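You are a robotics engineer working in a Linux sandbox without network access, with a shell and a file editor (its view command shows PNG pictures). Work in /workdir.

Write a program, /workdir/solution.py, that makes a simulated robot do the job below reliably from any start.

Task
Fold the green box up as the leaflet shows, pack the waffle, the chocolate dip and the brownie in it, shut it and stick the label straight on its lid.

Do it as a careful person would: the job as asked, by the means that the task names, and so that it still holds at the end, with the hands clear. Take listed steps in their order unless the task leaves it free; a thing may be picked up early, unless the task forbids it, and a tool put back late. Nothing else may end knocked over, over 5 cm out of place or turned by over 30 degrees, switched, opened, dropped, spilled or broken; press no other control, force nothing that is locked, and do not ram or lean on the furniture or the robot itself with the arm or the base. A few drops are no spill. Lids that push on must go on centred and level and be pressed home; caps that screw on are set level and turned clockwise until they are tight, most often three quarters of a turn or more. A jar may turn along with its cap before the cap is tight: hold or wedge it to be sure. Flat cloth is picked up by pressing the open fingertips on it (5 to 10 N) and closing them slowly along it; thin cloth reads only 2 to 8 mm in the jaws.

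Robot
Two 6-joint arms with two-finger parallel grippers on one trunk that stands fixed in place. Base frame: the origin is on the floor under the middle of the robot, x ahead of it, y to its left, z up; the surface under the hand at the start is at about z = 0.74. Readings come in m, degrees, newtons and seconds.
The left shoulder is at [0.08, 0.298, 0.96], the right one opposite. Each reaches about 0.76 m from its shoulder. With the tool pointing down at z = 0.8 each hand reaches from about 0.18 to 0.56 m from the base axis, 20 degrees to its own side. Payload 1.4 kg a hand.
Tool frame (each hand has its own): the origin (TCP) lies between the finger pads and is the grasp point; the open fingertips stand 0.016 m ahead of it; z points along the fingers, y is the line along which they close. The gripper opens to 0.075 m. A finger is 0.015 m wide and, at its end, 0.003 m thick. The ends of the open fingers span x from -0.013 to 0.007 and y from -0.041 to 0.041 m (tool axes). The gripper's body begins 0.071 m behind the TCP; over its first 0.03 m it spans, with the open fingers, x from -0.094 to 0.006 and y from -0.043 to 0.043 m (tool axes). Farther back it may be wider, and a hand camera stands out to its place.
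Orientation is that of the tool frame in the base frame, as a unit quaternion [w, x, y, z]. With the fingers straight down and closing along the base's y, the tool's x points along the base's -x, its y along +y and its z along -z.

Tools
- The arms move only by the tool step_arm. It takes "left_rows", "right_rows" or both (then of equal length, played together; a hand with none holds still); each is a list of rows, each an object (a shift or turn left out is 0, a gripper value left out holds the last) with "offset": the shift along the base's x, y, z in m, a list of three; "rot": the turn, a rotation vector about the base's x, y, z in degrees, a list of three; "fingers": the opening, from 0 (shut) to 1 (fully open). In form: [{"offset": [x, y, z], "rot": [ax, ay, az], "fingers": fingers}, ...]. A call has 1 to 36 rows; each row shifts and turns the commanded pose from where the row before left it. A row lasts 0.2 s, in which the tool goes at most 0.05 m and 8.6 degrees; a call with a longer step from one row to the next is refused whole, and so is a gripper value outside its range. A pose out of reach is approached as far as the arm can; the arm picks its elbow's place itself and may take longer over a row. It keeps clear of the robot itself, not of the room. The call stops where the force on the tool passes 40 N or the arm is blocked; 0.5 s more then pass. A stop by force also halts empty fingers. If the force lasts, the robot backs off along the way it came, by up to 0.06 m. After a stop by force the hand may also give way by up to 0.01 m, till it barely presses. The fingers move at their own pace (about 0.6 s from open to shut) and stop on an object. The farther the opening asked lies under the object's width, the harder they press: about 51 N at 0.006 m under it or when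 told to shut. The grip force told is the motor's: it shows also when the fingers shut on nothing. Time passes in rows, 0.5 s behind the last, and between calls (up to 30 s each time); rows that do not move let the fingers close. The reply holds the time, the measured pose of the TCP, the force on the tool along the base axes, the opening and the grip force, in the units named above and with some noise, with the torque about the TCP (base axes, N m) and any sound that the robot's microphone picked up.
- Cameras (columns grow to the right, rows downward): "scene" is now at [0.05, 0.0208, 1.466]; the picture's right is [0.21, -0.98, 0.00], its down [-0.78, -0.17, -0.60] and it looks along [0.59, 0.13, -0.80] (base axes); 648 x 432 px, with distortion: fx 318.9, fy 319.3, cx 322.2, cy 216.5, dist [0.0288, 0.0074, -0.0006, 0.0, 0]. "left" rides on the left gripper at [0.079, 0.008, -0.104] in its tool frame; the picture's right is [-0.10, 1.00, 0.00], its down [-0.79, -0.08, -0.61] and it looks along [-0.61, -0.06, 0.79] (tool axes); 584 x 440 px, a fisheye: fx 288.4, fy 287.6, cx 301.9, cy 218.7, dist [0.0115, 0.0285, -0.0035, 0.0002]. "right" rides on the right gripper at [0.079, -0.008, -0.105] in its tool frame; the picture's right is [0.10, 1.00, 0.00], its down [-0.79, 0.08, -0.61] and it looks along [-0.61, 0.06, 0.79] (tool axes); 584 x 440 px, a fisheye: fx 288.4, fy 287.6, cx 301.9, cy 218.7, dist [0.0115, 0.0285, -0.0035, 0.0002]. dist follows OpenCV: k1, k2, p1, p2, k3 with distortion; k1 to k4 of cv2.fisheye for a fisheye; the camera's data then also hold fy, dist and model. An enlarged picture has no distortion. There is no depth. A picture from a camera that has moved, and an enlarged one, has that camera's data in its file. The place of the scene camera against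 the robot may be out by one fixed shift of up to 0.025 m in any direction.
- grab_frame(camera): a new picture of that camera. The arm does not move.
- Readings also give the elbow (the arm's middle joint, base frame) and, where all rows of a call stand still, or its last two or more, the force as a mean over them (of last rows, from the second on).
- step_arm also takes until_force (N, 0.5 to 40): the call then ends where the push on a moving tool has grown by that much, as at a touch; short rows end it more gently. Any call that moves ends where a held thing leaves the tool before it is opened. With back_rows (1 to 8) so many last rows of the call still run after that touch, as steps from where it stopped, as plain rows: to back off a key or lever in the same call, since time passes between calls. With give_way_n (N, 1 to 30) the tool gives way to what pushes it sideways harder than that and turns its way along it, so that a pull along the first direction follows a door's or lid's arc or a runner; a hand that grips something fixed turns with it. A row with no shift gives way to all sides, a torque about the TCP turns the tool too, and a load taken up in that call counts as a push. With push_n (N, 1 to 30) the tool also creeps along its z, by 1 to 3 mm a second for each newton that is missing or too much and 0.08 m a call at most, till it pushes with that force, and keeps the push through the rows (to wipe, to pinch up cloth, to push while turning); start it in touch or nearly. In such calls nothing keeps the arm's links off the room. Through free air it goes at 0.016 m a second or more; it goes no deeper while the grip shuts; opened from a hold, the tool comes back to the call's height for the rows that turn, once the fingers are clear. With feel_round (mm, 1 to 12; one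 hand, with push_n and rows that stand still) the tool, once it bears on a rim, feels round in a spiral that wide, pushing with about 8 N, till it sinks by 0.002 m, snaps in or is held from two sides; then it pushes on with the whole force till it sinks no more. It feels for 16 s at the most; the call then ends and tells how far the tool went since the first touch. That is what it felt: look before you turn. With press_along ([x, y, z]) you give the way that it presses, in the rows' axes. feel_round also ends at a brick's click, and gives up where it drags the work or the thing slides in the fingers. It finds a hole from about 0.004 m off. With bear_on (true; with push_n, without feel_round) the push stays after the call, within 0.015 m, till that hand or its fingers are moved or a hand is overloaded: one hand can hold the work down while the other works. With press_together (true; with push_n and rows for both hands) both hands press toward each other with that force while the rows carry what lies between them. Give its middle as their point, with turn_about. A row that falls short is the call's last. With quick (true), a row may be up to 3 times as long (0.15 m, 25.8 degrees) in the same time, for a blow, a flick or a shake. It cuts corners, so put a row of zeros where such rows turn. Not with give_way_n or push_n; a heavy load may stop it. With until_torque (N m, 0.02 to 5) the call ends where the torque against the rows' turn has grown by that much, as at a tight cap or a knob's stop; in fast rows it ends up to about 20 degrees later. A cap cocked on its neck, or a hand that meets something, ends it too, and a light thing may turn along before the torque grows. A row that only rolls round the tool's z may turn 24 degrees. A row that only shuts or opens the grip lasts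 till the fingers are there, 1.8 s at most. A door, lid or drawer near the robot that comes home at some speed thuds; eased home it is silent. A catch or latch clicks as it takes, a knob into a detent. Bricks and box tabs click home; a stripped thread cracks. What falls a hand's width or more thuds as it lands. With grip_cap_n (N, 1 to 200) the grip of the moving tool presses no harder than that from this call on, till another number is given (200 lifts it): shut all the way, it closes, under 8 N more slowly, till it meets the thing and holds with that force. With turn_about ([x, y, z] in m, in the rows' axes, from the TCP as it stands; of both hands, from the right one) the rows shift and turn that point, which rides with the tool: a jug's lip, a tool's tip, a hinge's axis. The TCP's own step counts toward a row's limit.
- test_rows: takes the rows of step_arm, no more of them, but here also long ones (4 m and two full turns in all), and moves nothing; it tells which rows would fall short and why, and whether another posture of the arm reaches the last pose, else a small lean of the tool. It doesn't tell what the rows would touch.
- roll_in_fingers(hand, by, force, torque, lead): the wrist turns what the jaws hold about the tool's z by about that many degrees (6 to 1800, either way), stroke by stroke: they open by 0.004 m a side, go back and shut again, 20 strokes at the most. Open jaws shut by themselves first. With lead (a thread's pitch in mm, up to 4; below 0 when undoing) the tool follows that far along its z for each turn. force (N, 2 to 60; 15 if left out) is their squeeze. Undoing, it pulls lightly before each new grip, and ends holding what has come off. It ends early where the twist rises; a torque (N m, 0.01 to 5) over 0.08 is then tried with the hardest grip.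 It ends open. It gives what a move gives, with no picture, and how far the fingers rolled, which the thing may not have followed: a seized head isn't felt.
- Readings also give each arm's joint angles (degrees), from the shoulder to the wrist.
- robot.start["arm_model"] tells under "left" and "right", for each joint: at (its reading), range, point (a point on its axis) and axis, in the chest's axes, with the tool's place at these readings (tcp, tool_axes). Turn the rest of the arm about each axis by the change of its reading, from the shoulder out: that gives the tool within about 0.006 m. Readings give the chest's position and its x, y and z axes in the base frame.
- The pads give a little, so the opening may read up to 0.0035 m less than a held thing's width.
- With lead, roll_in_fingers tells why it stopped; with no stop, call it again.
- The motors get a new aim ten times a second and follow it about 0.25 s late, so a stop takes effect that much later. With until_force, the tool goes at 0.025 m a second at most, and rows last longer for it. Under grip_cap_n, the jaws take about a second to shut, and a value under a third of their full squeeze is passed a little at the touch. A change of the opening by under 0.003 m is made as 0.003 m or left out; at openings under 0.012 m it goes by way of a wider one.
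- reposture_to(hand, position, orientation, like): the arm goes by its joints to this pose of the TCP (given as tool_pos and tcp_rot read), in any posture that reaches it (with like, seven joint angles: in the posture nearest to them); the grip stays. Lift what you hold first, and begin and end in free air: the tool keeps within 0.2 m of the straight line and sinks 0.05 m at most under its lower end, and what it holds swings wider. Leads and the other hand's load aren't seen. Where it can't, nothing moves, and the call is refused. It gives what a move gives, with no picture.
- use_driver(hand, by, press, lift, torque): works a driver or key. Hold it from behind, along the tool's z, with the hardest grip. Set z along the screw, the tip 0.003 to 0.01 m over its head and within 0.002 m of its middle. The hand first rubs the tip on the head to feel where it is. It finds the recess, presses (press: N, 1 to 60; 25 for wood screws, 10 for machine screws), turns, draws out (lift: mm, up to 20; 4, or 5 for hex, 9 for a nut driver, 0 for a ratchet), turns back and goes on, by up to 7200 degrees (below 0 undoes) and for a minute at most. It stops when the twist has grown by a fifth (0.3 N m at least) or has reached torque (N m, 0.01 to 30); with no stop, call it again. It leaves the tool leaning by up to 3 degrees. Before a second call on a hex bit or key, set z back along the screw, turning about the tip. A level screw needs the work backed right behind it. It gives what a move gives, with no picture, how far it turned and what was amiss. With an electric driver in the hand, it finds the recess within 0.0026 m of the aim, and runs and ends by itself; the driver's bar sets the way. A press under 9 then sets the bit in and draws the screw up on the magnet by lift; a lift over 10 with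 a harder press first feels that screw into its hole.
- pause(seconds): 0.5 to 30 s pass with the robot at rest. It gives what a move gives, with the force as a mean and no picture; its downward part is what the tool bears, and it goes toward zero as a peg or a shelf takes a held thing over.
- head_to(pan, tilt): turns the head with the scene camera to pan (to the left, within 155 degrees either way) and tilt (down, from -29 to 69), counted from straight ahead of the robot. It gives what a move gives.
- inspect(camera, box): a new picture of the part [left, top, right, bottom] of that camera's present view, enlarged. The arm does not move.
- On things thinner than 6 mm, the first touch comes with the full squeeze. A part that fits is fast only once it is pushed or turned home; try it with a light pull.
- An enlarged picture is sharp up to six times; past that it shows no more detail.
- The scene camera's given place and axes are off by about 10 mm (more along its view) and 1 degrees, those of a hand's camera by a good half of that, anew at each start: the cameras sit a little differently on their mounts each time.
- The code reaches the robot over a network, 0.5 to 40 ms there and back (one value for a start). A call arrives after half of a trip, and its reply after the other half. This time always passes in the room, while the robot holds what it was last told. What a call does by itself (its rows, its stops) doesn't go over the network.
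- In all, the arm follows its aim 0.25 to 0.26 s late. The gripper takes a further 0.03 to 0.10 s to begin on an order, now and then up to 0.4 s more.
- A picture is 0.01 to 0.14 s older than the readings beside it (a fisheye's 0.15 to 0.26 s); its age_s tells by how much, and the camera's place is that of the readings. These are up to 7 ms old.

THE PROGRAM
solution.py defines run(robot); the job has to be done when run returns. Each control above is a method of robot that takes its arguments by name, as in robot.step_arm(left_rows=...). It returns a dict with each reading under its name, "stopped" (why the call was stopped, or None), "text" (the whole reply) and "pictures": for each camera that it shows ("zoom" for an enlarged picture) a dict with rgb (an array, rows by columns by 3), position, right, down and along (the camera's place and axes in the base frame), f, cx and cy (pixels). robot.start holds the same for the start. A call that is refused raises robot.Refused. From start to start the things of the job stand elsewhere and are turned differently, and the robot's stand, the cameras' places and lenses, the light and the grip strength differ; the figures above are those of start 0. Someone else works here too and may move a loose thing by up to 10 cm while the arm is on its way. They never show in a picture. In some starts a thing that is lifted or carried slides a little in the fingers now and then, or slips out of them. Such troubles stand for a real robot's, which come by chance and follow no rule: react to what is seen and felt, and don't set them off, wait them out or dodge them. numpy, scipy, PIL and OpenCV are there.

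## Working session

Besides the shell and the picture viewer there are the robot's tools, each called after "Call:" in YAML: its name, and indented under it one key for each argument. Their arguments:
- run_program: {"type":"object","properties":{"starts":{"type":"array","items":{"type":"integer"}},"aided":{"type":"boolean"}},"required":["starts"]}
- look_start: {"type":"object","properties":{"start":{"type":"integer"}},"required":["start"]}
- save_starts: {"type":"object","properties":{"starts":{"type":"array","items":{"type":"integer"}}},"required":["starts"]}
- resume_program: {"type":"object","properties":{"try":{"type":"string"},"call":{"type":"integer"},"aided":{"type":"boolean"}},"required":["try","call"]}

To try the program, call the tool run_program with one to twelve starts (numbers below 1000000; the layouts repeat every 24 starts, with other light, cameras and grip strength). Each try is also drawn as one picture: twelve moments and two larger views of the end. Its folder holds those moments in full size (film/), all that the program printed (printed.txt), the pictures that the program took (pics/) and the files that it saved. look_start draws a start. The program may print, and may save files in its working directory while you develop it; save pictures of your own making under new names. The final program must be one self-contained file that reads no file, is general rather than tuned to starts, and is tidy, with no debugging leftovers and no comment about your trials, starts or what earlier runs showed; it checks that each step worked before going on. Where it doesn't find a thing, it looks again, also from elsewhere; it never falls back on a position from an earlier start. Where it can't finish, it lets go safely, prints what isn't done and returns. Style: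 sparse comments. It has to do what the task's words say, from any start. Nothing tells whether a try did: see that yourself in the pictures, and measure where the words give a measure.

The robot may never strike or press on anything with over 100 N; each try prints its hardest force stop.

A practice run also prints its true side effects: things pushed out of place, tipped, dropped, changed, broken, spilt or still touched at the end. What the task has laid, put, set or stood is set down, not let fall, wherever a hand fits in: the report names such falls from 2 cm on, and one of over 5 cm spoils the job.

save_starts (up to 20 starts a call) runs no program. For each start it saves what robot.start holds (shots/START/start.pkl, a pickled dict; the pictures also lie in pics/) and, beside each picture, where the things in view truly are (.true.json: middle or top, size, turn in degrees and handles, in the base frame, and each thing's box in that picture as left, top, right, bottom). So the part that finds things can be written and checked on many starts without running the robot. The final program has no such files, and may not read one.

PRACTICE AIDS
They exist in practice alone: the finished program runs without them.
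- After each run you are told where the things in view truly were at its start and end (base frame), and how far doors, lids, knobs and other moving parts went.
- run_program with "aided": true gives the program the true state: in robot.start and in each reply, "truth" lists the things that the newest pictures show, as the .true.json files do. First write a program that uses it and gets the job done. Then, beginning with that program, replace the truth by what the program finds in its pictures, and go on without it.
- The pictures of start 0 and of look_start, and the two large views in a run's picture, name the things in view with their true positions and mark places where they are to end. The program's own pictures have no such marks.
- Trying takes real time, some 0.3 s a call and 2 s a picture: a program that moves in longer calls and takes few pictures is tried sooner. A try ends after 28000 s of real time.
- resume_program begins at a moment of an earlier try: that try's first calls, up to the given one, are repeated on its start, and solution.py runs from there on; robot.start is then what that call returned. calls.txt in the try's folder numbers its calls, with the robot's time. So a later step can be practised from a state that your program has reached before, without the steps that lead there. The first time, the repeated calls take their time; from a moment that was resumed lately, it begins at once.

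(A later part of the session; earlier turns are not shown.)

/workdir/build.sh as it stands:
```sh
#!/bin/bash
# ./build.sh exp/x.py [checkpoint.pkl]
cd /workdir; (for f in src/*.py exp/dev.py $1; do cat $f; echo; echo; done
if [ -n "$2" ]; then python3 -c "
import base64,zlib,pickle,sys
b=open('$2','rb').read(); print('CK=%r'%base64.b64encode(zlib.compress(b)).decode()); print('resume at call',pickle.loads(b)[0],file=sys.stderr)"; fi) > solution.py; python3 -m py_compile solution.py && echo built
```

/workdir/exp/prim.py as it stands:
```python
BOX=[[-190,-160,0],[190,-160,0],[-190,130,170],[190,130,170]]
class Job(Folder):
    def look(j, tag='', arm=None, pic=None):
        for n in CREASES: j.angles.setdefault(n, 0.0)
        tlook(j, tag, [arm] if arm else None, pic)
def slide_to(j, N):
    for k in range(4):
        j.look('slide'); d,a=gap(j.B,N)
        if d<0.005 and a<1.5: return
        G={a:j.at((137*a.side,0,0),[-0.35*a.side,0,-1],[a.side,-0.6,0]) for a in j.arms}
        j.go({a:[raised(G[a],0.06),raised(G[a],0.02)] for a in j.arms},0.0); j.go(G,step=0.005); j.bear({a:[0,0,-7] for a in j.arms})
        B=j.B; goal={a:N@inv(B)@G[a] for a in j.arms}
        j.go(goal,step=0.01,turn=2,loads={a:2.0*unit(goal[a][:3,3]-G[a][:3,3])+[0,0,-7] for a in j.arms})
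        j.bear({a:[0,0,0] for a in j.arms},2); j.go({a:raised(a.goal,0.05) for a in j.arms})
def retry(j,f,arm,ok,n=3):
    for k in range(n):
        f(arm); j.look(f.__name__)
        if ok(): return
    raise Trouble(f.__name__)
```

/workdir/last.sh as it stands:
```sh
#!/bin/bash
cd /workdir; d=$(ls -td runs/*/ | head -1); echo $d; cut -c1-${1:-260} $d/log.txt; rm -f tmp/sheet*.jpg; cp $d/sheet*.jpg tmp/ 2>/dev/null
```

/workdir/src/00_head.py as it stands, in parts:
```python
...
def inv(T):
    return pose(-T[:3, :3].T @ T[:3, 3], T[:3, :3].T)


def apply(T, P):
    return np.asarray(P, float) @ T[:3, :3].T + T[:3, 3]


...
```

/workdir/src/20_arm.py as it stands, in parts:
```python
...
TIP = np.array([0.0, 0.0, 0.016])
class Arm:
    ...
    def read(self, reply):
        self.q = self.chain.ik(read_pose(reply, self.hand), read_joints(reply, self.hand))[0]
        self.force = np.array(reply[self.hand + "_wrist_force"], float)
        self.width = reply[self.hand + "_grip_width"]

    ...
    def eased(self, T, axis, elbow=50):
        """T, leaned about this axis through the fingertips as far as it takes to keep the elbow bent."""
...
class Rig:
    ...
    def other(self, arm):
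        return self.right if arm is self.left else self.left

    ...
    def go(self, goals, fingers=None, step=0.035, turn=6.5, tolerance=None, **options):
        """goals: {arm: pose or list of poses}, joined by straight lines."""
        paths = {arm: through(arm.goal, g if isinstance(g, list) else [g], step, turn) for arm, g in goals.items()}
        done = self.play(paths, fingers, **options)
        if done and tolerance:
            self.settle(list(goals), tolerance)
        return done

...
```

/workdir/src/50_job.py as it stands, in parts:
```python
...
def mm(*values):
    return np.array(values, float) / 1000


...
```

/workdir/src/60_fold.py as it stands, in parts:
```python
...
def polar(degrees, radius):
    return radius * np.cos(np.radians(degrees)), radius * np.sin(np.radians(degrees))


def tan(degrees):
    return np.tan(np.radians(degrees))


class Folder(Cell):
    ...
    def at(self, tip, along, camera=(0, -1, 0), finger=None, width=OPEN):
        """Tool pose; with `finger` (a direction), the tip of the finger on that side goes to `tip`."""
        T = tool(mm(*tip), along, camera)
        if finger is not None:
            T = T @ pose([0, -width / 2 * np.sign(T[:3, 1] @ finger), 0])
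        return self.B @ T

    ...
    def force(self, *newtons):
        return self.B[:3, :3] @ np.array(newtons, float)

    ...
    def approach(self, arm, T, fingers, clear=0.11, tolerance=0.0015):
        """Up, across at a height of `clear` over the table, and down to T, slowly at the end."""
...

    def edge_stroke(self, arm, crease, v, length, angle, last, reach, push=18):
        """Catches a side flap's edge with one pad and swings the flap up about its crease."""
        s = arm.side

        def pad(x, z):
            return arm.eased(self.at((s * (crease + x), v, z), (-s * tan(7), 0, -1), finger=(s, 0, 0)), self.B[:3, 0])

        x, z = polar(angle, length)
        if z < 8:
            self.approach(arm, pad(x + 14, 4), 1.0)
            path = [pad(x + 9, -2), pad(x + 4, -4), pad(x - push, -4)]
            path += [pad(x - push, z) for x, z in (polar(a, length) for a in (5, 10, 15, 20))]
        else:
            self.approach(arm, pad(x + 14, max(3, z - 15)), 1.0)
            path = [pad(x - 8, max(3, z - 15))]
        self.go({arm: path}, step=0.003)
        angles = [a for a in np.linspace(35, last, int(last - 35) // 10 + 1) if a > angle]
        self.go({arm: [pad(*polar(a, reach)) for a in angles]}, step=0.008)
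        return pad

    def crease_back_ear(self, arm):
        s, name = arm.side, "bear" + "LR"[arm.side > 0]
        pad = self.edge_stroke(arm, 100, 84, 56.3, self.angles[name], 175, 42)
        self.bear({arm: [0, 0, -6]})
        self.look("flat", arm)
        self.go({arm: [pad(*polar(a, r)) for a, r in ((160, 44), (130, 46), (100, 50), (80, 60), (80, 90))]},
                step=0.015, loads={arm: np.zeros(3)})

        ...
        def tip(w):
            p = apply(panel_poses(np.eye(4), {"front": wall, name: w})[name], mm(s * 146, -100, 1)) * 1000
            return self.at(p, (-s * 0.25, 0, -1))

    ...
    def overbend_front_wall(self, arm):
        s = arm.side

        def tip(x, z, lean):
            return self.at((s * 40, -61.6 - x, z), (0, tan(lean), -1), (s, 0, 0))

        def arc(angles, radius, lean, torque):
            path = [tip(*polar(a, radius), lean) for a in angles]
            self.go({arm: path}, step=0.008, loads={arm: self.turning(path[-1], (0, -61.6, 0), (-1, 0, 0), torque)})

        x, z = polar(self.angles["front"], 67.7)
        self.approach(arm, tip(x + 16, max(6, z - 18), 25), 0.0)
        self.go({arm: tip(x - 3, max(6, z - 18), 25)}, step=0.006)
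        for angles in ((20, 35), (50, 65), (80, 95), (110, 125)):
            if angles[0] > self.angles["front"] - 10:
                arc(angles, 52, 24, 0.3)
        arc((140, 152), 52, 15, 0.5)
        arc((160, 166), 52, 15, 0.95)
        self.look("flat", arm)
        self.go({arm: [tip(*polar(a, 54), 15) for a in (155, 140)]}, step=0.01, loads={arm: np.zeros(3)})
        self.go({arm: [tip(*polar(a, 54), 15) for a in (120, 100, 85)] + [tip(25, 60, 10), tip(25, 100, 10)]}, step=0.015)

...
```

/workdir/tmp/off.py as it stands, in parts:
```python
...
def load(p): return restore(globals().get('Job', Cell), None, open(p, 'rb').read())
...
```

```bash
cd /workdir && ./last.sh | sed 's/box \[/[/; s/tilt 0 //'
```

```text
runs/043_start0/
[71]  [0.423, 0.035, 0.742] -87 |  
[75] held [0.423, 0.035, 0.741] -87 |  
[81] flat [0.423, 0.035, 0.741] -87 | beL=172 l tip [-22.3  86.4   8.1] err [-1.4  2.4 -0.1] F [1. 2. 9.] w75
[83] crease_back_ear [0.423, 0.035, 0.741] -87 | beL=92 
[89] lift_front_ear [0.423, 0.034, 0.741] -87 | feL=4 
[95] lift_front_ear [0.423, 0.034, 0.741] -87 | feL=14 
[106] lift_front_wall [0.423, 0.035, 0.741] -87 | F=23 feL=29 
[109] flatten_front_ear [0.423, 0.035, 0.741] -87 | F=17 feL=10 
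[109] CKPT wall20 call 109
[120] flat [0.424, 0.034, 0.741] -87 | F=154 feL=-50 beL=92 tL=1 feR=-50 beR=1 l tip [-39.2 -13.7  22.6] err [ 1.  -1.9 10.1] F [ 1. -5. 24.] w0
[123] overbend_front_wall [0.424, 0.034, 0.741] -87 | F=82 feL=-36 beL=92 feR=-36 beR=1 
[131] flat [0.424, 0.034, 0.741] -87 | F=82 feL=-36 beL=92 tL=1 feR=-36 beR=1 l tip [-40.8 -11.2  -0.3] err [ -0.8  -0.1 -12.9] F [ 0. -3. 13.] w0
[134] overbend_front_wall [0.424, 0.034, 0.741] -87 | F=81 feL=-36 beL=92 feR=-36 beR=1 
[134] Traceback (most recent call last):
  File "solution.py", line 1032, in run
    experiment(job)
    ~~~~~~~~~~^^^^^
  File "solution.py", line 1098, in experiment
    retry(j,j.overbend_front_wall,L,lambda:A['front']>84,2); ckpt(j,'wall90')
    ~~~~~^^^^^^^^^^^^^^^^^^^^^^^^^^^^^^^^^^^^^^^^^^^^^^^^^^
  File "solution.py", line 1087, in retry
    raise Trouble(f.__name__)
<run_path>.Trouble: overbend_front_wall

[134] CKPT end call 134
```

```bash
cd /workdir && python3 - <<'E'
p='src/60_fold.py'; s=open(p).read()
a=s.index('    def edge_stroke'); b=s.index('    def crease_back_ear')
s=s[:a]+'''    def edge_stroke(self, arm, crease, v, length, angle, last, reach):
        """Catches a side flap's edge with one pad and swings the flap up about its crease."""
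        s, holder = arm.side, self.other(arm)
        hold = holder.load.copy()

        def pad(x, z):
            return arm.eased(self.at((s * (crease + x), v, z), (-s * tan(7), 0, -1), finger=(s, 0, 0)), self.B[:3, 0])

        def push(points, newtons, step):
            inward = self.force(-s * newtons, 0, 0)
            self.go({arm: [pad(*p) for p in points]}, step=step, loads={arm: inward, holder: hold - 0.4 * inward})

        x, z = polar(angle, length)
        if z < 8:
            self.approach(arm, pad(x + 12, 4), 1.0)
            push([(x + 9, -2), (x + 6, -5)], 0, 0.003)
            push([(x - 4, -5)], 7, 0.002)
            self.look("edge", arm)
            push([(x - 4, -2), (x - 4, 1)], 4.5, 0.002)
            push([polar(a, length - 3) for a in (6, 12)], 4, 0.003)
            push([polar(a, length - 3) for a in (18, 25)], 1.5, 0.005)
        else:
            self.approach(arm, pad(x + 14, max(3, z - 15)), 1.0)
            push([(x - 4, max(3, z - 15))], 2, 0.004)
        push([polar(a, reach) for a in np.linspace(35, last, int(last - 35) // 10 + 1) if a > angle], 0, 0.008)
        return pad

'''+s[b:]
a=s.index('        x, z = polar(self.angles["front"], 67.7)'); b=s.index('        self.go({arm: [tip(*polar(a, 54), 15) for a in (155, 140)]}')
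s=s[:a]+'''        first = self.angles["front"]
        x, z = polar(first, 67.7)
        self.approach(arm, tip(x + 20, max(6, z - 22), 25), 0.0)
        self.go({arm: tip(x - 3, max(6, z - 22), 25)}, step=0.006)
        for angles in ((20, 35), (50, 65), (80, 95), (110, 125)):
            if angles[0] > first - 5:
                arc(angles, 54, 24, 0.3 if angles[0] > 1.6 * first else 0.08)
        arc((135, 145), 56, 15, 0.4)
        for torque in (0.9, 1.15, 1.35, 1.55):
            arc((163,), 56, 15, torque)
            _, y, z = apply(inv(self.B) @ arm.T, TIP) - mm(0, -61.6, 0)
            self.look("flat", arm)
            if np.degrees(np.arctan2(z, y)) < 18.5 or np.linalg.norm(arm.force) > 33:
                break
'''+s[b:]
open(p,'w').write(s)
E
./build.sh "exp/prim.py exp/f1.py" runs/032_start0/ck_placed.pkl
```

```text
builtresume at call 70
```

Call:
resume_program:
  try: "runs/032_start0"
  call: 70
  aided: true

```text
start 0: the program ran to its end; ended at 160 s after 50 calls; force stops 0; side effects: waffle box is still touched; picture: runs/044_start0/film.png
truly, at the start (base frame, m): green box middle [0.432, 0.085, 0.741], turned -76.0 degrees; waffle middle [0.457, 0.403, 0.749], turned 129.0 degrees; green box inside top [0.435, 0.086, 0.743], turned -76.0 degrees; chocolate dip middle [0.32, 0.573, 0.748], turned -28.0 degrees; brownie middle [0.336, 0.398, 0.748], turned 170.0 degrees; label middle [0.402, -0.283, 0.815], turned -84.0 degrees; label feeder middle [0.439, -0.279, 0.777], turned -84.0 degrees; green box left inner wall middle [0.379, 0.29, 0.741], turned to 0.0 degrees (shut 90.0, open 0.0); green box left front ear middle [0.309, 0.185, 0.741], turned to -0.0 degrees (shut 90.0, open 0.0); green box left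 wall top middle [0.388, 0.255, 0.741], turned to 0.0 degrees (shut 90.0, open 0.0); green box left outer wall middle [0.397, 0.219, 0.741], turned to 0.0 degrees (shut 90.0, open 0.0); green box left back ear middle [0.491, 0.233, 0.741], turned to 0.0 degrees (shut 90.0, open 0.0); green box front wall middle [0.339, 0.062, 0.741], turned to 0.0 degrees (shut 90.0, open 0.0); green box right inner wall middle [0.485, -0.119, 0.741], turned to 0.0 degrees (shut 90.0, open 0.0); green box back wall middle [0.524, 0.109, 0.741], turned to -0.0 degrees (shut 90.0, open 0.0); green box right front ear middle [0.372, -0.062, 0.741], turned to -0.0 degrees (shut 90.0, open 0.0)
truly, at the end (base frame, m): green box middle [0.423, 0.034, 0.741], turned -87.0 degrees; waffle middle [0.457, 0.403, 0.749], turned 129.0 degrees; green box inside top [0.427, 0.034, 0.743], turned -87.0 degrees; chocolate dip middle [0.32, 0.573, 0.748], turned -28.0 degrees; brownie middle [0.336, 0.398, 0.748], turned 170.0 degrees; label middle [0.402, -0.283, 0.815], turned -84.0 degrees; green box back wall middle [0.519, 0.039, 0.741], turned to -0.0 degrees (shut 90.0, open 0.0); green box right outer wall middle [0.43, -0.103, 0.741], turned to 0.0 degrees (shut 90.0, open 0.0); green box right back ear middle [0.524, -0.088, 0.742], turned to 0.0 degrees (shut 90.0, open 0.0); green box left back ear middle [0.511, 0.166, 0.742], turned to 0.5 degrees (shut 90.0, open 0.0); green box front wall middle [0.328, 0.029, 0.742], turned to 0.0 degrees (shut 90.0, open 0.0); green box right wall top middle [0.432, -0.14, 0.742], turned to 0.1 degrees (shut 90.0, open 0.0); green box left outer wall middle [0.416, 0.172, 0.741], turned to -0.0 degrees (shut 90.0, open 0.0); green box right front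 ear middle [0.336, -0.098, 0.742], turned to 0.0 degrees (shut 90.0, open 0.0); green box left lid wing middle [0.607, 0.161, 0.742], turned to 0.0 degrees (shut 90.0, open 0.0); green box left wall top middle [0.414, 0.209, 0.742], turned to 0.1 degrees (shut 90.0, open 0.0)
truly, parts that move: green box left inner wall turns from 90 (shut) to 0 (open) degrees: 0 at the start, 0 to 0 on the way, -0 at the end; green box left front ear turns from 90 (shut) to 0 (open) degrees: -0 at the start, -0 to -0 on the way, 0 at the end; green box left wall top turns from 90 (shut) to 0 (open) degrees: 0 at the start, 0 to 0.1 on the way, 0.1 at the end; green box left outer wall turns from 90 (shut) to 0 (open) degrees: 0 at the start, 0 to 0 on the way, -0 at the end; green box left back ear turns from 90 (shut) to 0 (open) degrees: 0 at the start, 0 to 5.8 on the way, 0.5 at the end; green box front wall turns from 90 (shut) to 0 (open) degrees: 0 at the start, 0 to 0 on the way, 0 at the end; green box right inner wall turns from 90 (shut) to 0 (open) degrees: 0 at the start, 0 to 0 on the way, -0 at the end; green box back wall turns from 90 (shut) to 0 (open) degrees: -0 at the start, -0 to -0 on the way, -0 at the end
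```

```bash
cd /workdir && ./last.sh | sed 's/box \[/[/; s/tilt 0 //'
```

```text
runs/044_start0/
[71]  [0.423, 0.035, 0.742] -87 |  
[75] held [0.423, 0.035, 0.741] -87 |  
[80] edge [0.423, 0.034, 0.741] -87 |  l tip [-117.2   86.2    1.8] err [-1.9  2.2  2.2] F [-10.  -4.   3.] w75
[86] flat [0.423, 0.034, 0.741] -87 |  l tip [-26.5  83.7   2.2] err [-5.5 -0.3 -6. ] F [ 0. -1.  7.] w75
[88] crease_back_ear [0.423, 0.034, 0.741] -87 |  
[96] edge [0.423, 0.034, 0.741] -87 |  l tip [-116.7   88.     2.9] err [-1.6  4.   3.3] F [-10.  -4.   1.] w75
[102] flat [0.423, 0.034, 0.741] -87 |  l tip [-26.1  82.7   2.5] err [-4.6 -1.3 -5.8] F [-2. -3.  7.] w75
[104] crease_back_ear [0.423, 0.034, 0.741] -87 |  
[112] edge [0.423, 0.034, 0.741] -87 |  l tip [-117.1   85.     2.9] err [-2.1  1.   3.3] F [-10.  -5.   0.] w75
[118] flat [0.423, 0.034, 0.741] -87 |  l tip [-26.2  84.    2.3] err [-5.3 -0.  -6. ] F [0. 0. 8.] w75
[120] crease_back_ear [0.423, 0.034, 0.741] -87 |  
[120] Traceback (most recent call last):
  File "solution.py", line 1044, in run
    experiment(job)
    ~~~~~~~~~~^^^^^
  File "solution.py", line 1106, in experiment
    retry(j,j.crease_back_ear,L,lambda:A['bearL']>85)
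    ~~~~~^^^^^^^^^^^^^^^^^^^^^^^^^^^^^^^^^^^^^^^^^^^^
  File "solution.py", line 1099, in retry
    raise Trouble(f.__name__)
<run_path>.Trouble: crease_back_ear

[120] CKPT end call 120
```

```bash
cd /workdir && ls src exp tmp && wc -l src/*.py exp/*.py
```

```text
exp:
calib.py
dev.py
e1.py
e10.py
e11.py
e12.py
e13.py
e14.py
e15.py
e2.py
e3.py
e4.py
e5.py
e6.py
e7.py
e8.py
e9.py
f1.py
f2.py
f3.py
m1.py
prim.py

src:
00_head.py
10_model.py
20_arm.py
30_calib.py
50_job.py
60_fold.py

tmp:
a.jpg
a.png
b.png
bodypts.pkl
cal1.py
cal2.py
cal3.py
cal4.py
dry.py
geo.py
lay.py
log.txt
m2.py
m3.py
off.py
ov0.jpg
ov1.jpg
r1.py
r2.py
r3.py
rect.png
rect.py
stiff.py
  125 src/00_head.py
  142 src/10_model.py
  230 src/20_arm.py
  127 src/30_calib.py
   96 src/50_job.py
  246 src/60_fold.py
   32 exp/calib.py
  100 exp/dev.py
   15 exp/e1.py
   17 exp/e10.py
   17 exp/e11.py
   27 exp/e12.py
   12 exp/e13.py
    4 exp/e14.py
    4 exp/e15.py
   18 exp/e2.py
   13 exp/e3.py
   26 exp/e4.py
   27 exp/e5.py
   34 exp/e6.py
   30 exp/e7.py
   28 exp/e8.py
   34 exp/e9.py
   21 exp/f1.py
    7 exp/f2.py
    6 exp/f3.py
   42 exp/m1.py
   19 exp/prim.py
 1499 total
```

```bash
cd /workdir && cat src/00_head.py src/10_model.py src/20_arm.py
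```

```text
import numpy as np
import cv2
from scipy.ndimage import map_coordinates
from scipy.optimize import least_squares
from scipy.spatial.transform import Rotation

HANDS = ("left", "right")
TABLE = 0.74


# ---------------------------------------------------------------- geometry

def unit(v):
    v = np.asarray(v, float)
    return v / (np.linalg.norm(v) + 1e-12)


def expm(w):
    return cv2.Rodrigues(np.asarray(w, float))[0]


def logm(R):
    return Rotation.from_matrix(R).as_rotvec()


def rx(deg):
    return expm([np.radians(deg), 0, 0])


def ry(deg):
    return expm([0, np.radians(deg), 0])


def rz(deg):
    return expm([0, 0, np.radians(deg)])


def pose(p=(0, 0, 0), R=None):
    T = np.eye(4)
    T[:3, 3] = p
    if R is not None:
        T[:3, :3] = R
    return T


def inv(T):
    return pose(-T[:3, :3].T @ T[:3, 3], T[:3, :3].T)


def apply(T, P):
    return np.asarray(P, float) @ T[:3, :3].T + T[:3, 3]


def hinge(point, axis, rad):
    R = expm(np.asarray(axis, float) * rad)
    return pose(point - R @ point, R)


def blend(A, B, s):
    turn = logm(B[:3, :3] @ A[:3, :3].T)
    return pose(A[:3, 3] + s * (B[:3, 3] - A[:3, 3]), expm(s * turn) @ A[:3, :3])


def gap(A, B):
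    return np.linalg.norm(B[:3, 3] - A[:3, 3]), np.degrees(np.linalg.norm(logm(B[:3, :3] @ A[:3, :3].T)))


def wrap(deg):
    return (deg + 180.0) % 360.0 - 180.0


def read_pose(reply, hand):
    w, x, y, z = reply[hand + "_tcp_rot"]
    return pose(reply[hand + "_tool_pos"], Rotation.from_quat([x, y, z, w]).as_matrix())


DOWN = np.diag([-1.0, 1.0, -1.0])
REAL_JOINTS = [0, 1, 3, 4, 5, 6]


def read_joints(reply, hand):
    return np.radians(np.array(reply[hand + "_joint angles"], float)[REAL_JOINTS])


class Chain:
    """Kinematics of one arm, in the base frame."""

    def __init__(self, start, hand):
        m = start["arm_model"][hand]
        chest = pose(start["chest position"], np.array(start["chest axes"], float).T)
        self.zero = np.radians(np.array(m["at"], float)[REAL_JOINTS])
        self.low, self.high = np.radians(np.array(m["range"], float)[REAL_JOINTS]).T
        self.points = apply(chest, np.array(m["point"], float)[REAL_JOINTS])
        self.axes = np.array([chest[:3, :3] @ unit(a) for a in np.array(m["axis"], float)[REAL_JOINTS]])
        R = Rotation.from_matrix(np.array(m["tool_axes"], float).T).as_matrix()
        self.home = chest @ pose(m["tcp"], R)

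    def frames(self, q):
        T, points, axes = np.eye(4), np.zeros((6, 3)), np.zeros((6, 3))
        for i in range(6):
            points[i] = T[:3, :3] @ self.points[i] + T[:3, 3]
            axes[i] = T[:3, :3] @ self.axes[i]
            T = T @ hinge(self.points[i], self.axes[i], q[i] - self.zero[i])
        return T @ self.home, points, axes

    def fk(self, q):
        return self.frames(q)[0]

    def jacobian(self, q):
        T, points, axes = self.frames(q)
        return T, np.vstack([np.cross(axes, T[:3, 3] - points).T, axes.T])

    def ik(self, goal, q, margin=0.0):
        q = np.array(q, float)
        weight = np.array([1, 1, 1, 0.15, 0.15, 0.15])
        for _ in range(40):
            T, J = self.jacobian(q)
            e = np.r_[goal[:3, 3] - T[:3, 3], logm(goal[:3, :3] @ T[:3, :3].T)] * weight
            if np.abs(e).max() < 2e-5:
                break
            J = J * weight[:, None]
            dq = np.linalg.solve(J.T @ J + 2e-5 * np.eye(6), J.T @ e)
            dq *= min(1.0, 0.35 / (np.abs(dq).max() + 1e-9))
            q = np.clip(q + dq, self.low + margin, self.high - margin)
        return q, np.abs(e).max()
# ---------------------------------------------------------------- the box
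# Box frame: origin in the middle of its floor, x to its right, y toward the lid, z up.

def mirrored(points, sx=1, sy=1):
    return [(sx * x, sy * y) for x, y in points][::sx * sy]


def box_panels():
    """name: (parent, point on the crease, axis of folding, outline), in mm on the flat blank."""
    ear = [(100, 65), (152.5, 65), (156.3, 68.8), (156.3, 110.7), (131, 125), (100, 127)]
    wing = [(92.2, 132.7), (101.5, 133.7), (110.5, 137.5), (120.3, 144.3), (131.5, 155.5), (143, 171),
            (150.3, 182.5), (150.3, 221.5), (92.2, 242.5)]
    corner = [(87, 249.1), (87, 289), (85, 297.5), (79.5, 305.5), (73.5, 309.2), (65, 311)]
    notch = [(-11, -129.3), (-9.5, -123.6), (-5.5, -119.6), (0, -118.1), (5.5, -119.6), (9.5, -123.6), (11, -129.3)]

    def rect(x0, x1, y0, y1):
        return [(x0, y0), (x1, y0), (x1, y1), (x0, y1)]

    panels = {
        "floor": (None, (0, 0), (1, 0), rect(-103.3, 103.3, -61.6, 61.6)),
        "front": ("floor", (0, -61.6), (-1, 0), [(-100, -129.3)] + notch + [(100, -129.3), (100, -61.6), (-100, -61.6)]),
        "back": ("floor", (0, 61.6), (1, 0), rect(-100, 100, 61.6, 129.7)),
        "lid": ("back", (0, 129.7), (1, 0), rect(-92.2, 92.2, 129.7, 249.1)),
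        "tuck": ("lid", (0, 249.1), (1, 0), corner + mirrored(corner, -1)),
    }
    for s, side in ((-1, "L"), (1, "R")):
        axis = (0, -s)
        panels["fear" + side] = ("front", (100 * s, 0), axis, mirrored(ear, s, -1))
        panels["bear" + side] = ("back", (100 * s, 0), axis, mirrored(ear, s))
        panels["wing" + side] = ("lid", (92.2 * s, 0), axis, mirrored(wing, s))
        panels["outer" + side] = ("floor", (103.3 * s, 0), axis, mirrored(rect(103.3, 171.3, -62.7, 62.7), s))
        panels["top" + side] = ("outer" + side, (171.3 * s, 0), axis, mirrored(rect(171.3, 178.1, -58.2, 58.2), s))
        panels["inner" + side] = ("top" + side, (178.1 * s, 0), axis,
                                  mirrored([(178.1, -58.2), (242.5, -55.5), (242.5, 55.5), (178.1, 58.2)], s))
    return {name: (parent, np.array([*point, 0]) / 1000, np.array([*axis, 0.0]),
                   np.array([(x, y, 0) for x, y in outline]) / 1000)
            for name, (parent, point, axis, outline) in panels.items()}


PANELS = box_panels()
CREASES = [name for name in PANELS if name != "floor"]
CARD = 0.0016


def panel_poses(T, angles):
    poses = {}
    for name, (parent, point, axis, _) in PANELS.items():
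        poses[name] = T if parent is None else poses[parent] @ hinge(point, axis, np.radians(angles.get(name, 0.0)))
    return poses


def inside(outline, P):
    x, y = P[:, 0, None], P[:, 1, None]
    a, b = outline, np.roll(outline, -1, 0)
    dy = np.where(b[:, 1] == a[:, 1], 1e-12, b[:, 1] - a[:, 1])
    crossing = ((a[:, 1] > y) != (b[:, 1] > y)) & (x < a[:, 0] + (y - a[:, 1]) * (b[:, 0] - a[:, 0]) / dy)
    return crossing.sum(1) % 2 == 1


def edge_samples(step=0.005):
    """Points along every panel's outline: place, direction, panel, and whether it is a cut edge."""
    points, tangents, owners = [], [], []
    for k, (_, _, _, outline) in enumerate(PANELS.values()):
        for a, b in zip(outline, np.roll(outline, -1, 0)):
            n = int(round(np.linalg.norm(b - a) / step))
            for i in range(n):
                points.append(a + (b - a) * (i + 0.5) / n)
                tangents.append(unit(b - a))
                owners.append(k)
    points, tangents = np.array(points), np.array(tangents)
    outward = np.cross(tangents, [0, 0, 1.0])
    cut = ~np.any([inside(p[3], points + 0.001 * outward) for p in PANELS.values()], 0)
    open_edge = ~np.any([inside(p[3], points + 0.006 * outward) for p in PANELS.values()], 0)
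    return points, tangents, outward, np.array(owners), cut, open_edge


EDGE_POINT, EDGE_ALONG, EDGE_OUT, EDGE_OWNER, EDGE_CUT, EDGE_OPEN = edge_samples()


# ---------------------------------------------------------------- cameras

class View:
    """A picture with its camera; T maps camera axes (right, down, along) to the base frame."""

    def __init__(self, picture):
        self.rgb = np.asarray(picture["rgb"])
        R = np.array([picture["right"], picture["down"], picture["along"]], float).T
        self.T = pose(picture["position"], Rotation.from_matrix(R).as_matrix())
        self.f = np.array([picture["f"], picture.get("fy", picture["f"])], float)
        self.c = np.array([picture["cx"], picture["cy"]], float)
        self.model = picture.get("model")
        self.dist = np.array(picture.get("dist", np.zeros(5)), float)
        self.size = np.array(self.rgb.shape[1::-1])
        self.smooth = cv2.GaussianBlur(self.rgb.astype(np.float32), (0, 0), 0.7)
        r, g, b = np.moveaxis(self.smooth, -1, 0)
        self.light = (r + g + b) / 3
        self.green = g - (r + b) / 2
        self.greenness = np.minimum(g - r, 1.6 * (g - b)) / (g + 12)

    def project(self, P, T=None):
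        T = self.T if T is None else T
        d = (np.asarray(P, float) - T[:3, 3]) @ T[:3, :3]
        k = self.dist
        if self.model == "fisheye":
            r = np.hypot(d[..., 0], d[..., 1]) + 1e-12
            t = np.minimum(np.arctan2(r, d[..., 2]), 1.7)
            m = d[..., :2] * (t * (1 + t**2 * (k[0] + t**2 * (k[1] + t**2 * (k[2] + t**2 * k[3])))) / r)[..., None]
        else:
            m = d[..., :2] / np.maximum(d[..., 2:], 1e-3)
            if self.model:
                x, y = m[..., 0], m[..., 1]
                r2 = np.minimum(x * x + y * y, 3.0)
                s = 1 + r2 * (k[0] + r2 * (k[1] + r2 * k[4]))
                m = np.stack([x * s + 2 * k[2] * x * y + k[3] * (r2 + 2 * x * x),
                              y * s + k[2] * (r2 + 2 * y * y) + 2 * k[3] * x * y], -1)
        return m * self.f + self.c

    def rays(self, pixels):
        m = ((np.asarray(pixels, float) - self.c) / self.f).reshape(-1, 1, 2)
        if self.model == "fisheye":
            m = cv2.fisheye.undistortPoints(m, np.eye(3), self.dist[:4])
        elif self.model:
            m = cv2.undistortPoints(m, np.eye(3), self.dist)
        d = np.c_[m.reshape(-1, 2), np.ones(len(m))] @ self.T[:3, :3].T
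        return d / np.linalg.norm(d, axis=1, keepdims=True)

    def on_plane(self, pixels, z):
        d = self.rays(pixels)
        return self.T[:3, 3] + d * ((z - self.T[2, 3]) / np.minimum(d[:, 2], -1e-3))[:, None]

    def within(self, pixels, border=3):
        ok = np.all((pixels > border) & (pixels < self.size - 1 - border), -1)
        if self.model == "fisheye":
            ok &= np.linalg.norm((pixels - self.c) / self.f, axis=-1) < 1.02
        return ok

    def sample(self, layer, pixels):
        return map_coordinates(layer, [pixels[..., 1], pixels[..., 0]], order=1, mode="nearest")


def nudge(T, x):
    return pose(T[:3, 3] + x[:3], expm(x[3:6]) @ T[:3, :3])
# ---------------------------------------------------------------- arms

class Trouble(Exception):
    pass


FRICTION = np.radians([0.15, 1.1, 0.85, 0.6, 0.65, 0.55])
PLAY = np.radians([-0.12, -0.06, 0.02, -0.05, -0.14, -0.2])
SAG = np.radians([0.0, 0.04, 0.05, 0.5, 0.1, 0.04])
SOFTNESS = 1 / np.array([80.0, 80.0, 80.0, 10.5, 10.5, 10.5])
TIP = np.array([0.0, 0.0, 0.016])


class Arm:
    """One arm: what it was told, where its motors are, and where the tool then truly is."""

    def __init__(self, start, hand):
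        self.hand = hand
        self.side = -1 if hand == "left" else 1
        self.chain = Chain(start, hand)
        self.told = read_pose(start, hand)
        self.q = read_joints(start, hand)
        self.aim = self.q.copy()
        self.way = np.zeros(6)
        self.trim = np.zeros(6)
        self.load = np.zeros(3)
        self.contact = TIP
        self.strain = np.zeros(6)
        self.offsets = np.zeros(6)
        self.base = np.eye(4)
        self.mount = inv(self.told) @ View(start["pictures"][hand]).T
        self.goal = self.true_pose(self.q)
        self.fingers = 1.0
        self.read(start)

    def read(self, reply):
        self.q = self.chain.ik(read_pose(reply, self.hand), read_joints(reply, self.hand))[0]
        self.force = np.array(reply[self.hand + "_wrist_force"], float)
        self.width = reply[self.hand + "_grip_width"]

    def gravity(self, q):
        T, P, A = self.chain.frames(q)
        links = [((P[1] + P[2]) / 2, 1.5), ((P[2] + P[3]) / 2, 1.0), ((P[3] + P[4]) / 2, 0.45),
                 ((P[4] + P[5]) / 2, 0.4), (apply(T, [-0.04, 0, -0.09]), 0.75)]
        places = np.array([p for p, _ in links])
        weights = 9.81 * np.array([m for _, m in links])
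        torque = np.zeros(6)
        for i in range(1, 6):
            lever = weights[i - 1:] @ (places[i - 1:] - P[i])
            torque[i] = A[i, 1] * lever[0] - A[i, 0] * lever[1]
        return torque

    def flex(self, q, way):
        return SAG * (self.gravity(q) - self.strain) + PLAY * way

    def true_pose(self, q):
        return self.base @ self.chain.fk(q + self.offsets + self.flex(q, self.way))

    @property
    def T(self):
        return self.true_pose(self.q)

    @property
    def lag(self):
        return apply(self.goal, TIP) - apply(self.T, TIP)

    def solve(self, T, q):
        """Motor angles that put the tool at T, and by how much they miss it."""
        goal = inv(self.base) @ T
        for _ in range(2):
            shift = self.offsets + SAG * self.gravity(q)
            q, miss = self.chain.ik(goal, q + shift, -0.06)
            q = q - shift
        over = np.maximum(self.chain.low + 0.02 - q, q - self.chain.high + 0.02).max()
        return np.clip(q, self.chain.low, self.chain.high), max(miss, 0.15 * over)

    def command(self):
        q = self.aim + (FRICTION - PLAY) * self.way + self.trim + (SOFTNESS + SAG) * self.strain
        return self.chain.fk(np.clip(q, self.chain.low, self.chain.high))

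    def step_to(self, T, load, ease=2.0):
        """The command that brings the tool to T and has it push there with the force `load`."""
        q, miss = self.solve(T, self.aim)
        if miss > 0.01:
            raise Trouble("a place is out of the %s arm's reach" % self.hand)
        strain = self.chain.jacobian(q)[1].T @ np.r_[load, np.cross(T[:3, :3] @ self.contact, load)]
        change = q - self.aim + 0.5 * SOFTNESS * (strain - self.strain)
        self.way = np.clip(self.way + np.clip(change / np.radians(0.1), -ease, ease), -1, 1)
        self.trim *= np.exp(-np.abs(q - self.aim) / np.radians(8))
        self.aim, self.goal, self.load, self.strain = q, T, load, strain
        return self.command()

    def correct(self):
        """Shift the command so that joints stuck short of their aim get there."""
        error = self.aim - PLAY * self.way + SAG * self.strain - self.q
        off = np.abs(error) > np.radians([0.08, 0.08, 0.08, 0.2, 0.2, 0.4])
        turning = off & (error * self.way < 0.5 * np.abs(error))
        self.trim = np.clip(self.trim + np.where(off, error, 0) * np.where(turning, 0.0, 1.0), -0.03, 0.03)
        self.trim = np.where(turning, 0.5 * self.trim - 0.15 * FRICTION * np.sign(error), self.trim)
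        self.way = np.where(off, np.sign(error), self.way)
        return self.command()

    def eased(self, T, axis, elbow=50):
        """T, leaned about this axis through the fingertips as far as it takes to keep the elbow bent."""
        tip, start = apply(T, TIP), np.r_[self.aim[0], 0.9, 1.3, 0.7, self.aim[4:]]
        for lean in range(0, 40, 2):
            leaned = hinge(tip, axis, np.radians(lean)) @ T
            q, miss = self.solve(leaned, start)
            if miss < 0.001 and q[2] > np.radians(elbow):
                break
        return leaned

    def restart(self, reply):
        """After a stop the robot aims at where the arm is."""
        self.told, self.aim = read_pose(reply, self.hand), self.q.copy()
        self.way, self.trim, self.strain, self.load = np.zeros(6), np.zeros(6), np.zeros(6), np.zeros(3)
        self.goal = self.T

    def reaches(self, poses, q=None):
        q = self.aim if q is None else q
        for T in poses:
            q, miss = self.solve(T, q)
            if miss > 0.001:
                return None
        return q


def line(A, B, step=0.03, turn=6.0):
    d, a = gap(A, B)
    n = int(max(1, np.ceil(d / step), np.ceil(a / turn)))
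    return [blend(A, B, (i + 1) / n) for i in range(n)]


def through(A, poses, step=0.03, turn=6.0):
    path = []
    for B in poses:
        path += line(A, B, step, turn)
        A = B
    return path


def shifted(T, d):
    return pose(T[:3, 3] + d, T[:3, :3])


def raised(T, dz):
    return shifted(T, [0, 0, dz])


class Rig:
    """The robot: plays paths of true tool poses on either or both arms."""

    def __init__(self, robot):
        self.robot = robot
        self.left, self.right = self.arms = [Arm(robot.start, hand) for hand in HANDS]
        self.reply = robot.start
        self.clicks = 0

    def other(self, arm):
        return self.right if arm is self.left else self.left

    def take(self, reply):
        self.reply = reply
        self.clicks += sum(row.count("click") for row in reply["text"].splitlines() if row.startswith("heard"))
        for arm in self.arms:
            arm.read(reply)

    def send(self, commands, **options):
        """commands: {arm: [(commanded pose, fingers), ...]}, all equally long."""
        rows = {arm: [] for arm in commands}
        for k in range(len(next(iter(commands.values())))):
            gaps = [gap(arm.told, c[k][0]) for arm, c in commands.items()]
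            n = int(max(max(1, np.ceil(d / 0.049), np.ceil(a / 8.4)) for d, a in gaps))
            for arm, c in commands.items():
                T, fingers = c[k]
                row = {"offset": ((T[:3, 3] - arm.told[:3, 3]) / n).tolist(),
                       "rot": (np.degrees(logm(T[:3, :3] @ arm.told[:3, :3].T)) / n).tolist()}
                if fingers is not None:
                    row["fingers"] = arm.fingers = float(fingers)
                rows[arm] += [row] * n
                arm.told = T
        for i in range(0, len(next(iter(rows.values()))), 36):
            self.take(self.robot.step_arm(**{arm.hand + "_rows": r[i:i + 36] for arm, r in rows.items()}, **options))
            if self.reply["stopped"]:
                holding = {arm: (arm.goal, arm.load) for arm in self.arms if arm not in commands}
                for arm in self.arms:
                    arm.restart(self.reply)
                for arm, (T, load) in holding.items():
                    self.play({arm: [T] * 3}, loads={arm: load})
                return False
        return True

    def play(self, paths, fingers=None, loads={}, ease=2.0, **options):
        """paths: {arm: [true poses]}, one pose a row; the shorter one waits at its end. Loads change evenly."""
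        n = max(len(p) for p in paths.values())
        commands, before = {}, [dict(vars(arm)) for arm in self.arms]
        for arm in {*paths, *loads}:
            path = list(paths.get(arm, [arm.goal]))
            path += path[-1:] * (n - len(path))
            f = fingers.get(arm) if isinstance(fingers, dict) else fingers if arm in paths else None
            ramp = np.linspace(arm.load, np.asarray(loads.get(arm, arm.load), float), n + 1)[1:]
            try:
                steps = [arm.step_to(T, load, ease) for T, load in zip(path, ramp)]
            except Trouble:
                for each, state in zip(self.arms, before):
                    vars(each).update(state)
                raise
            commands[arm] = list(zip(steps, f if np.ndim(f) else [f] * n))
        return self.send(commands, **options)

    def bear(self, loads, rows=4):
        return self.play({arm: [arm.goal] * rows for arm in loads}, loads=loads)

    def settle(self, arms, tolerance=0.001, tries=4):
        for _ in range(tries):
            late = [arm for arm in arms if gap(arm.T, arm.goal)[0] > tolerance]
            if not late:
                break
            self.send({arm: [(arm.correct(), None)] * 2 for arm in late})

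    def go(self, goals, fingers=None, step=0.035, turn=6.5, tolerance=None, **options):
        """goals: {arm: pose or list of poses}, joined by straight lines."""
        paths = {arm: through(arm.goal, g if isinstance(g, list) else [g], step, turn) for arm, g in goals.items()}
        done = self.play(paths, fingers, **options)
        if done and tolerance:
            self.settle(list(goals), tolerance)
        return done

    def grip(self, arm, fingers, **options):
        return self.send({arm: [(arm.told, fingers)] * 3}, **options)
```

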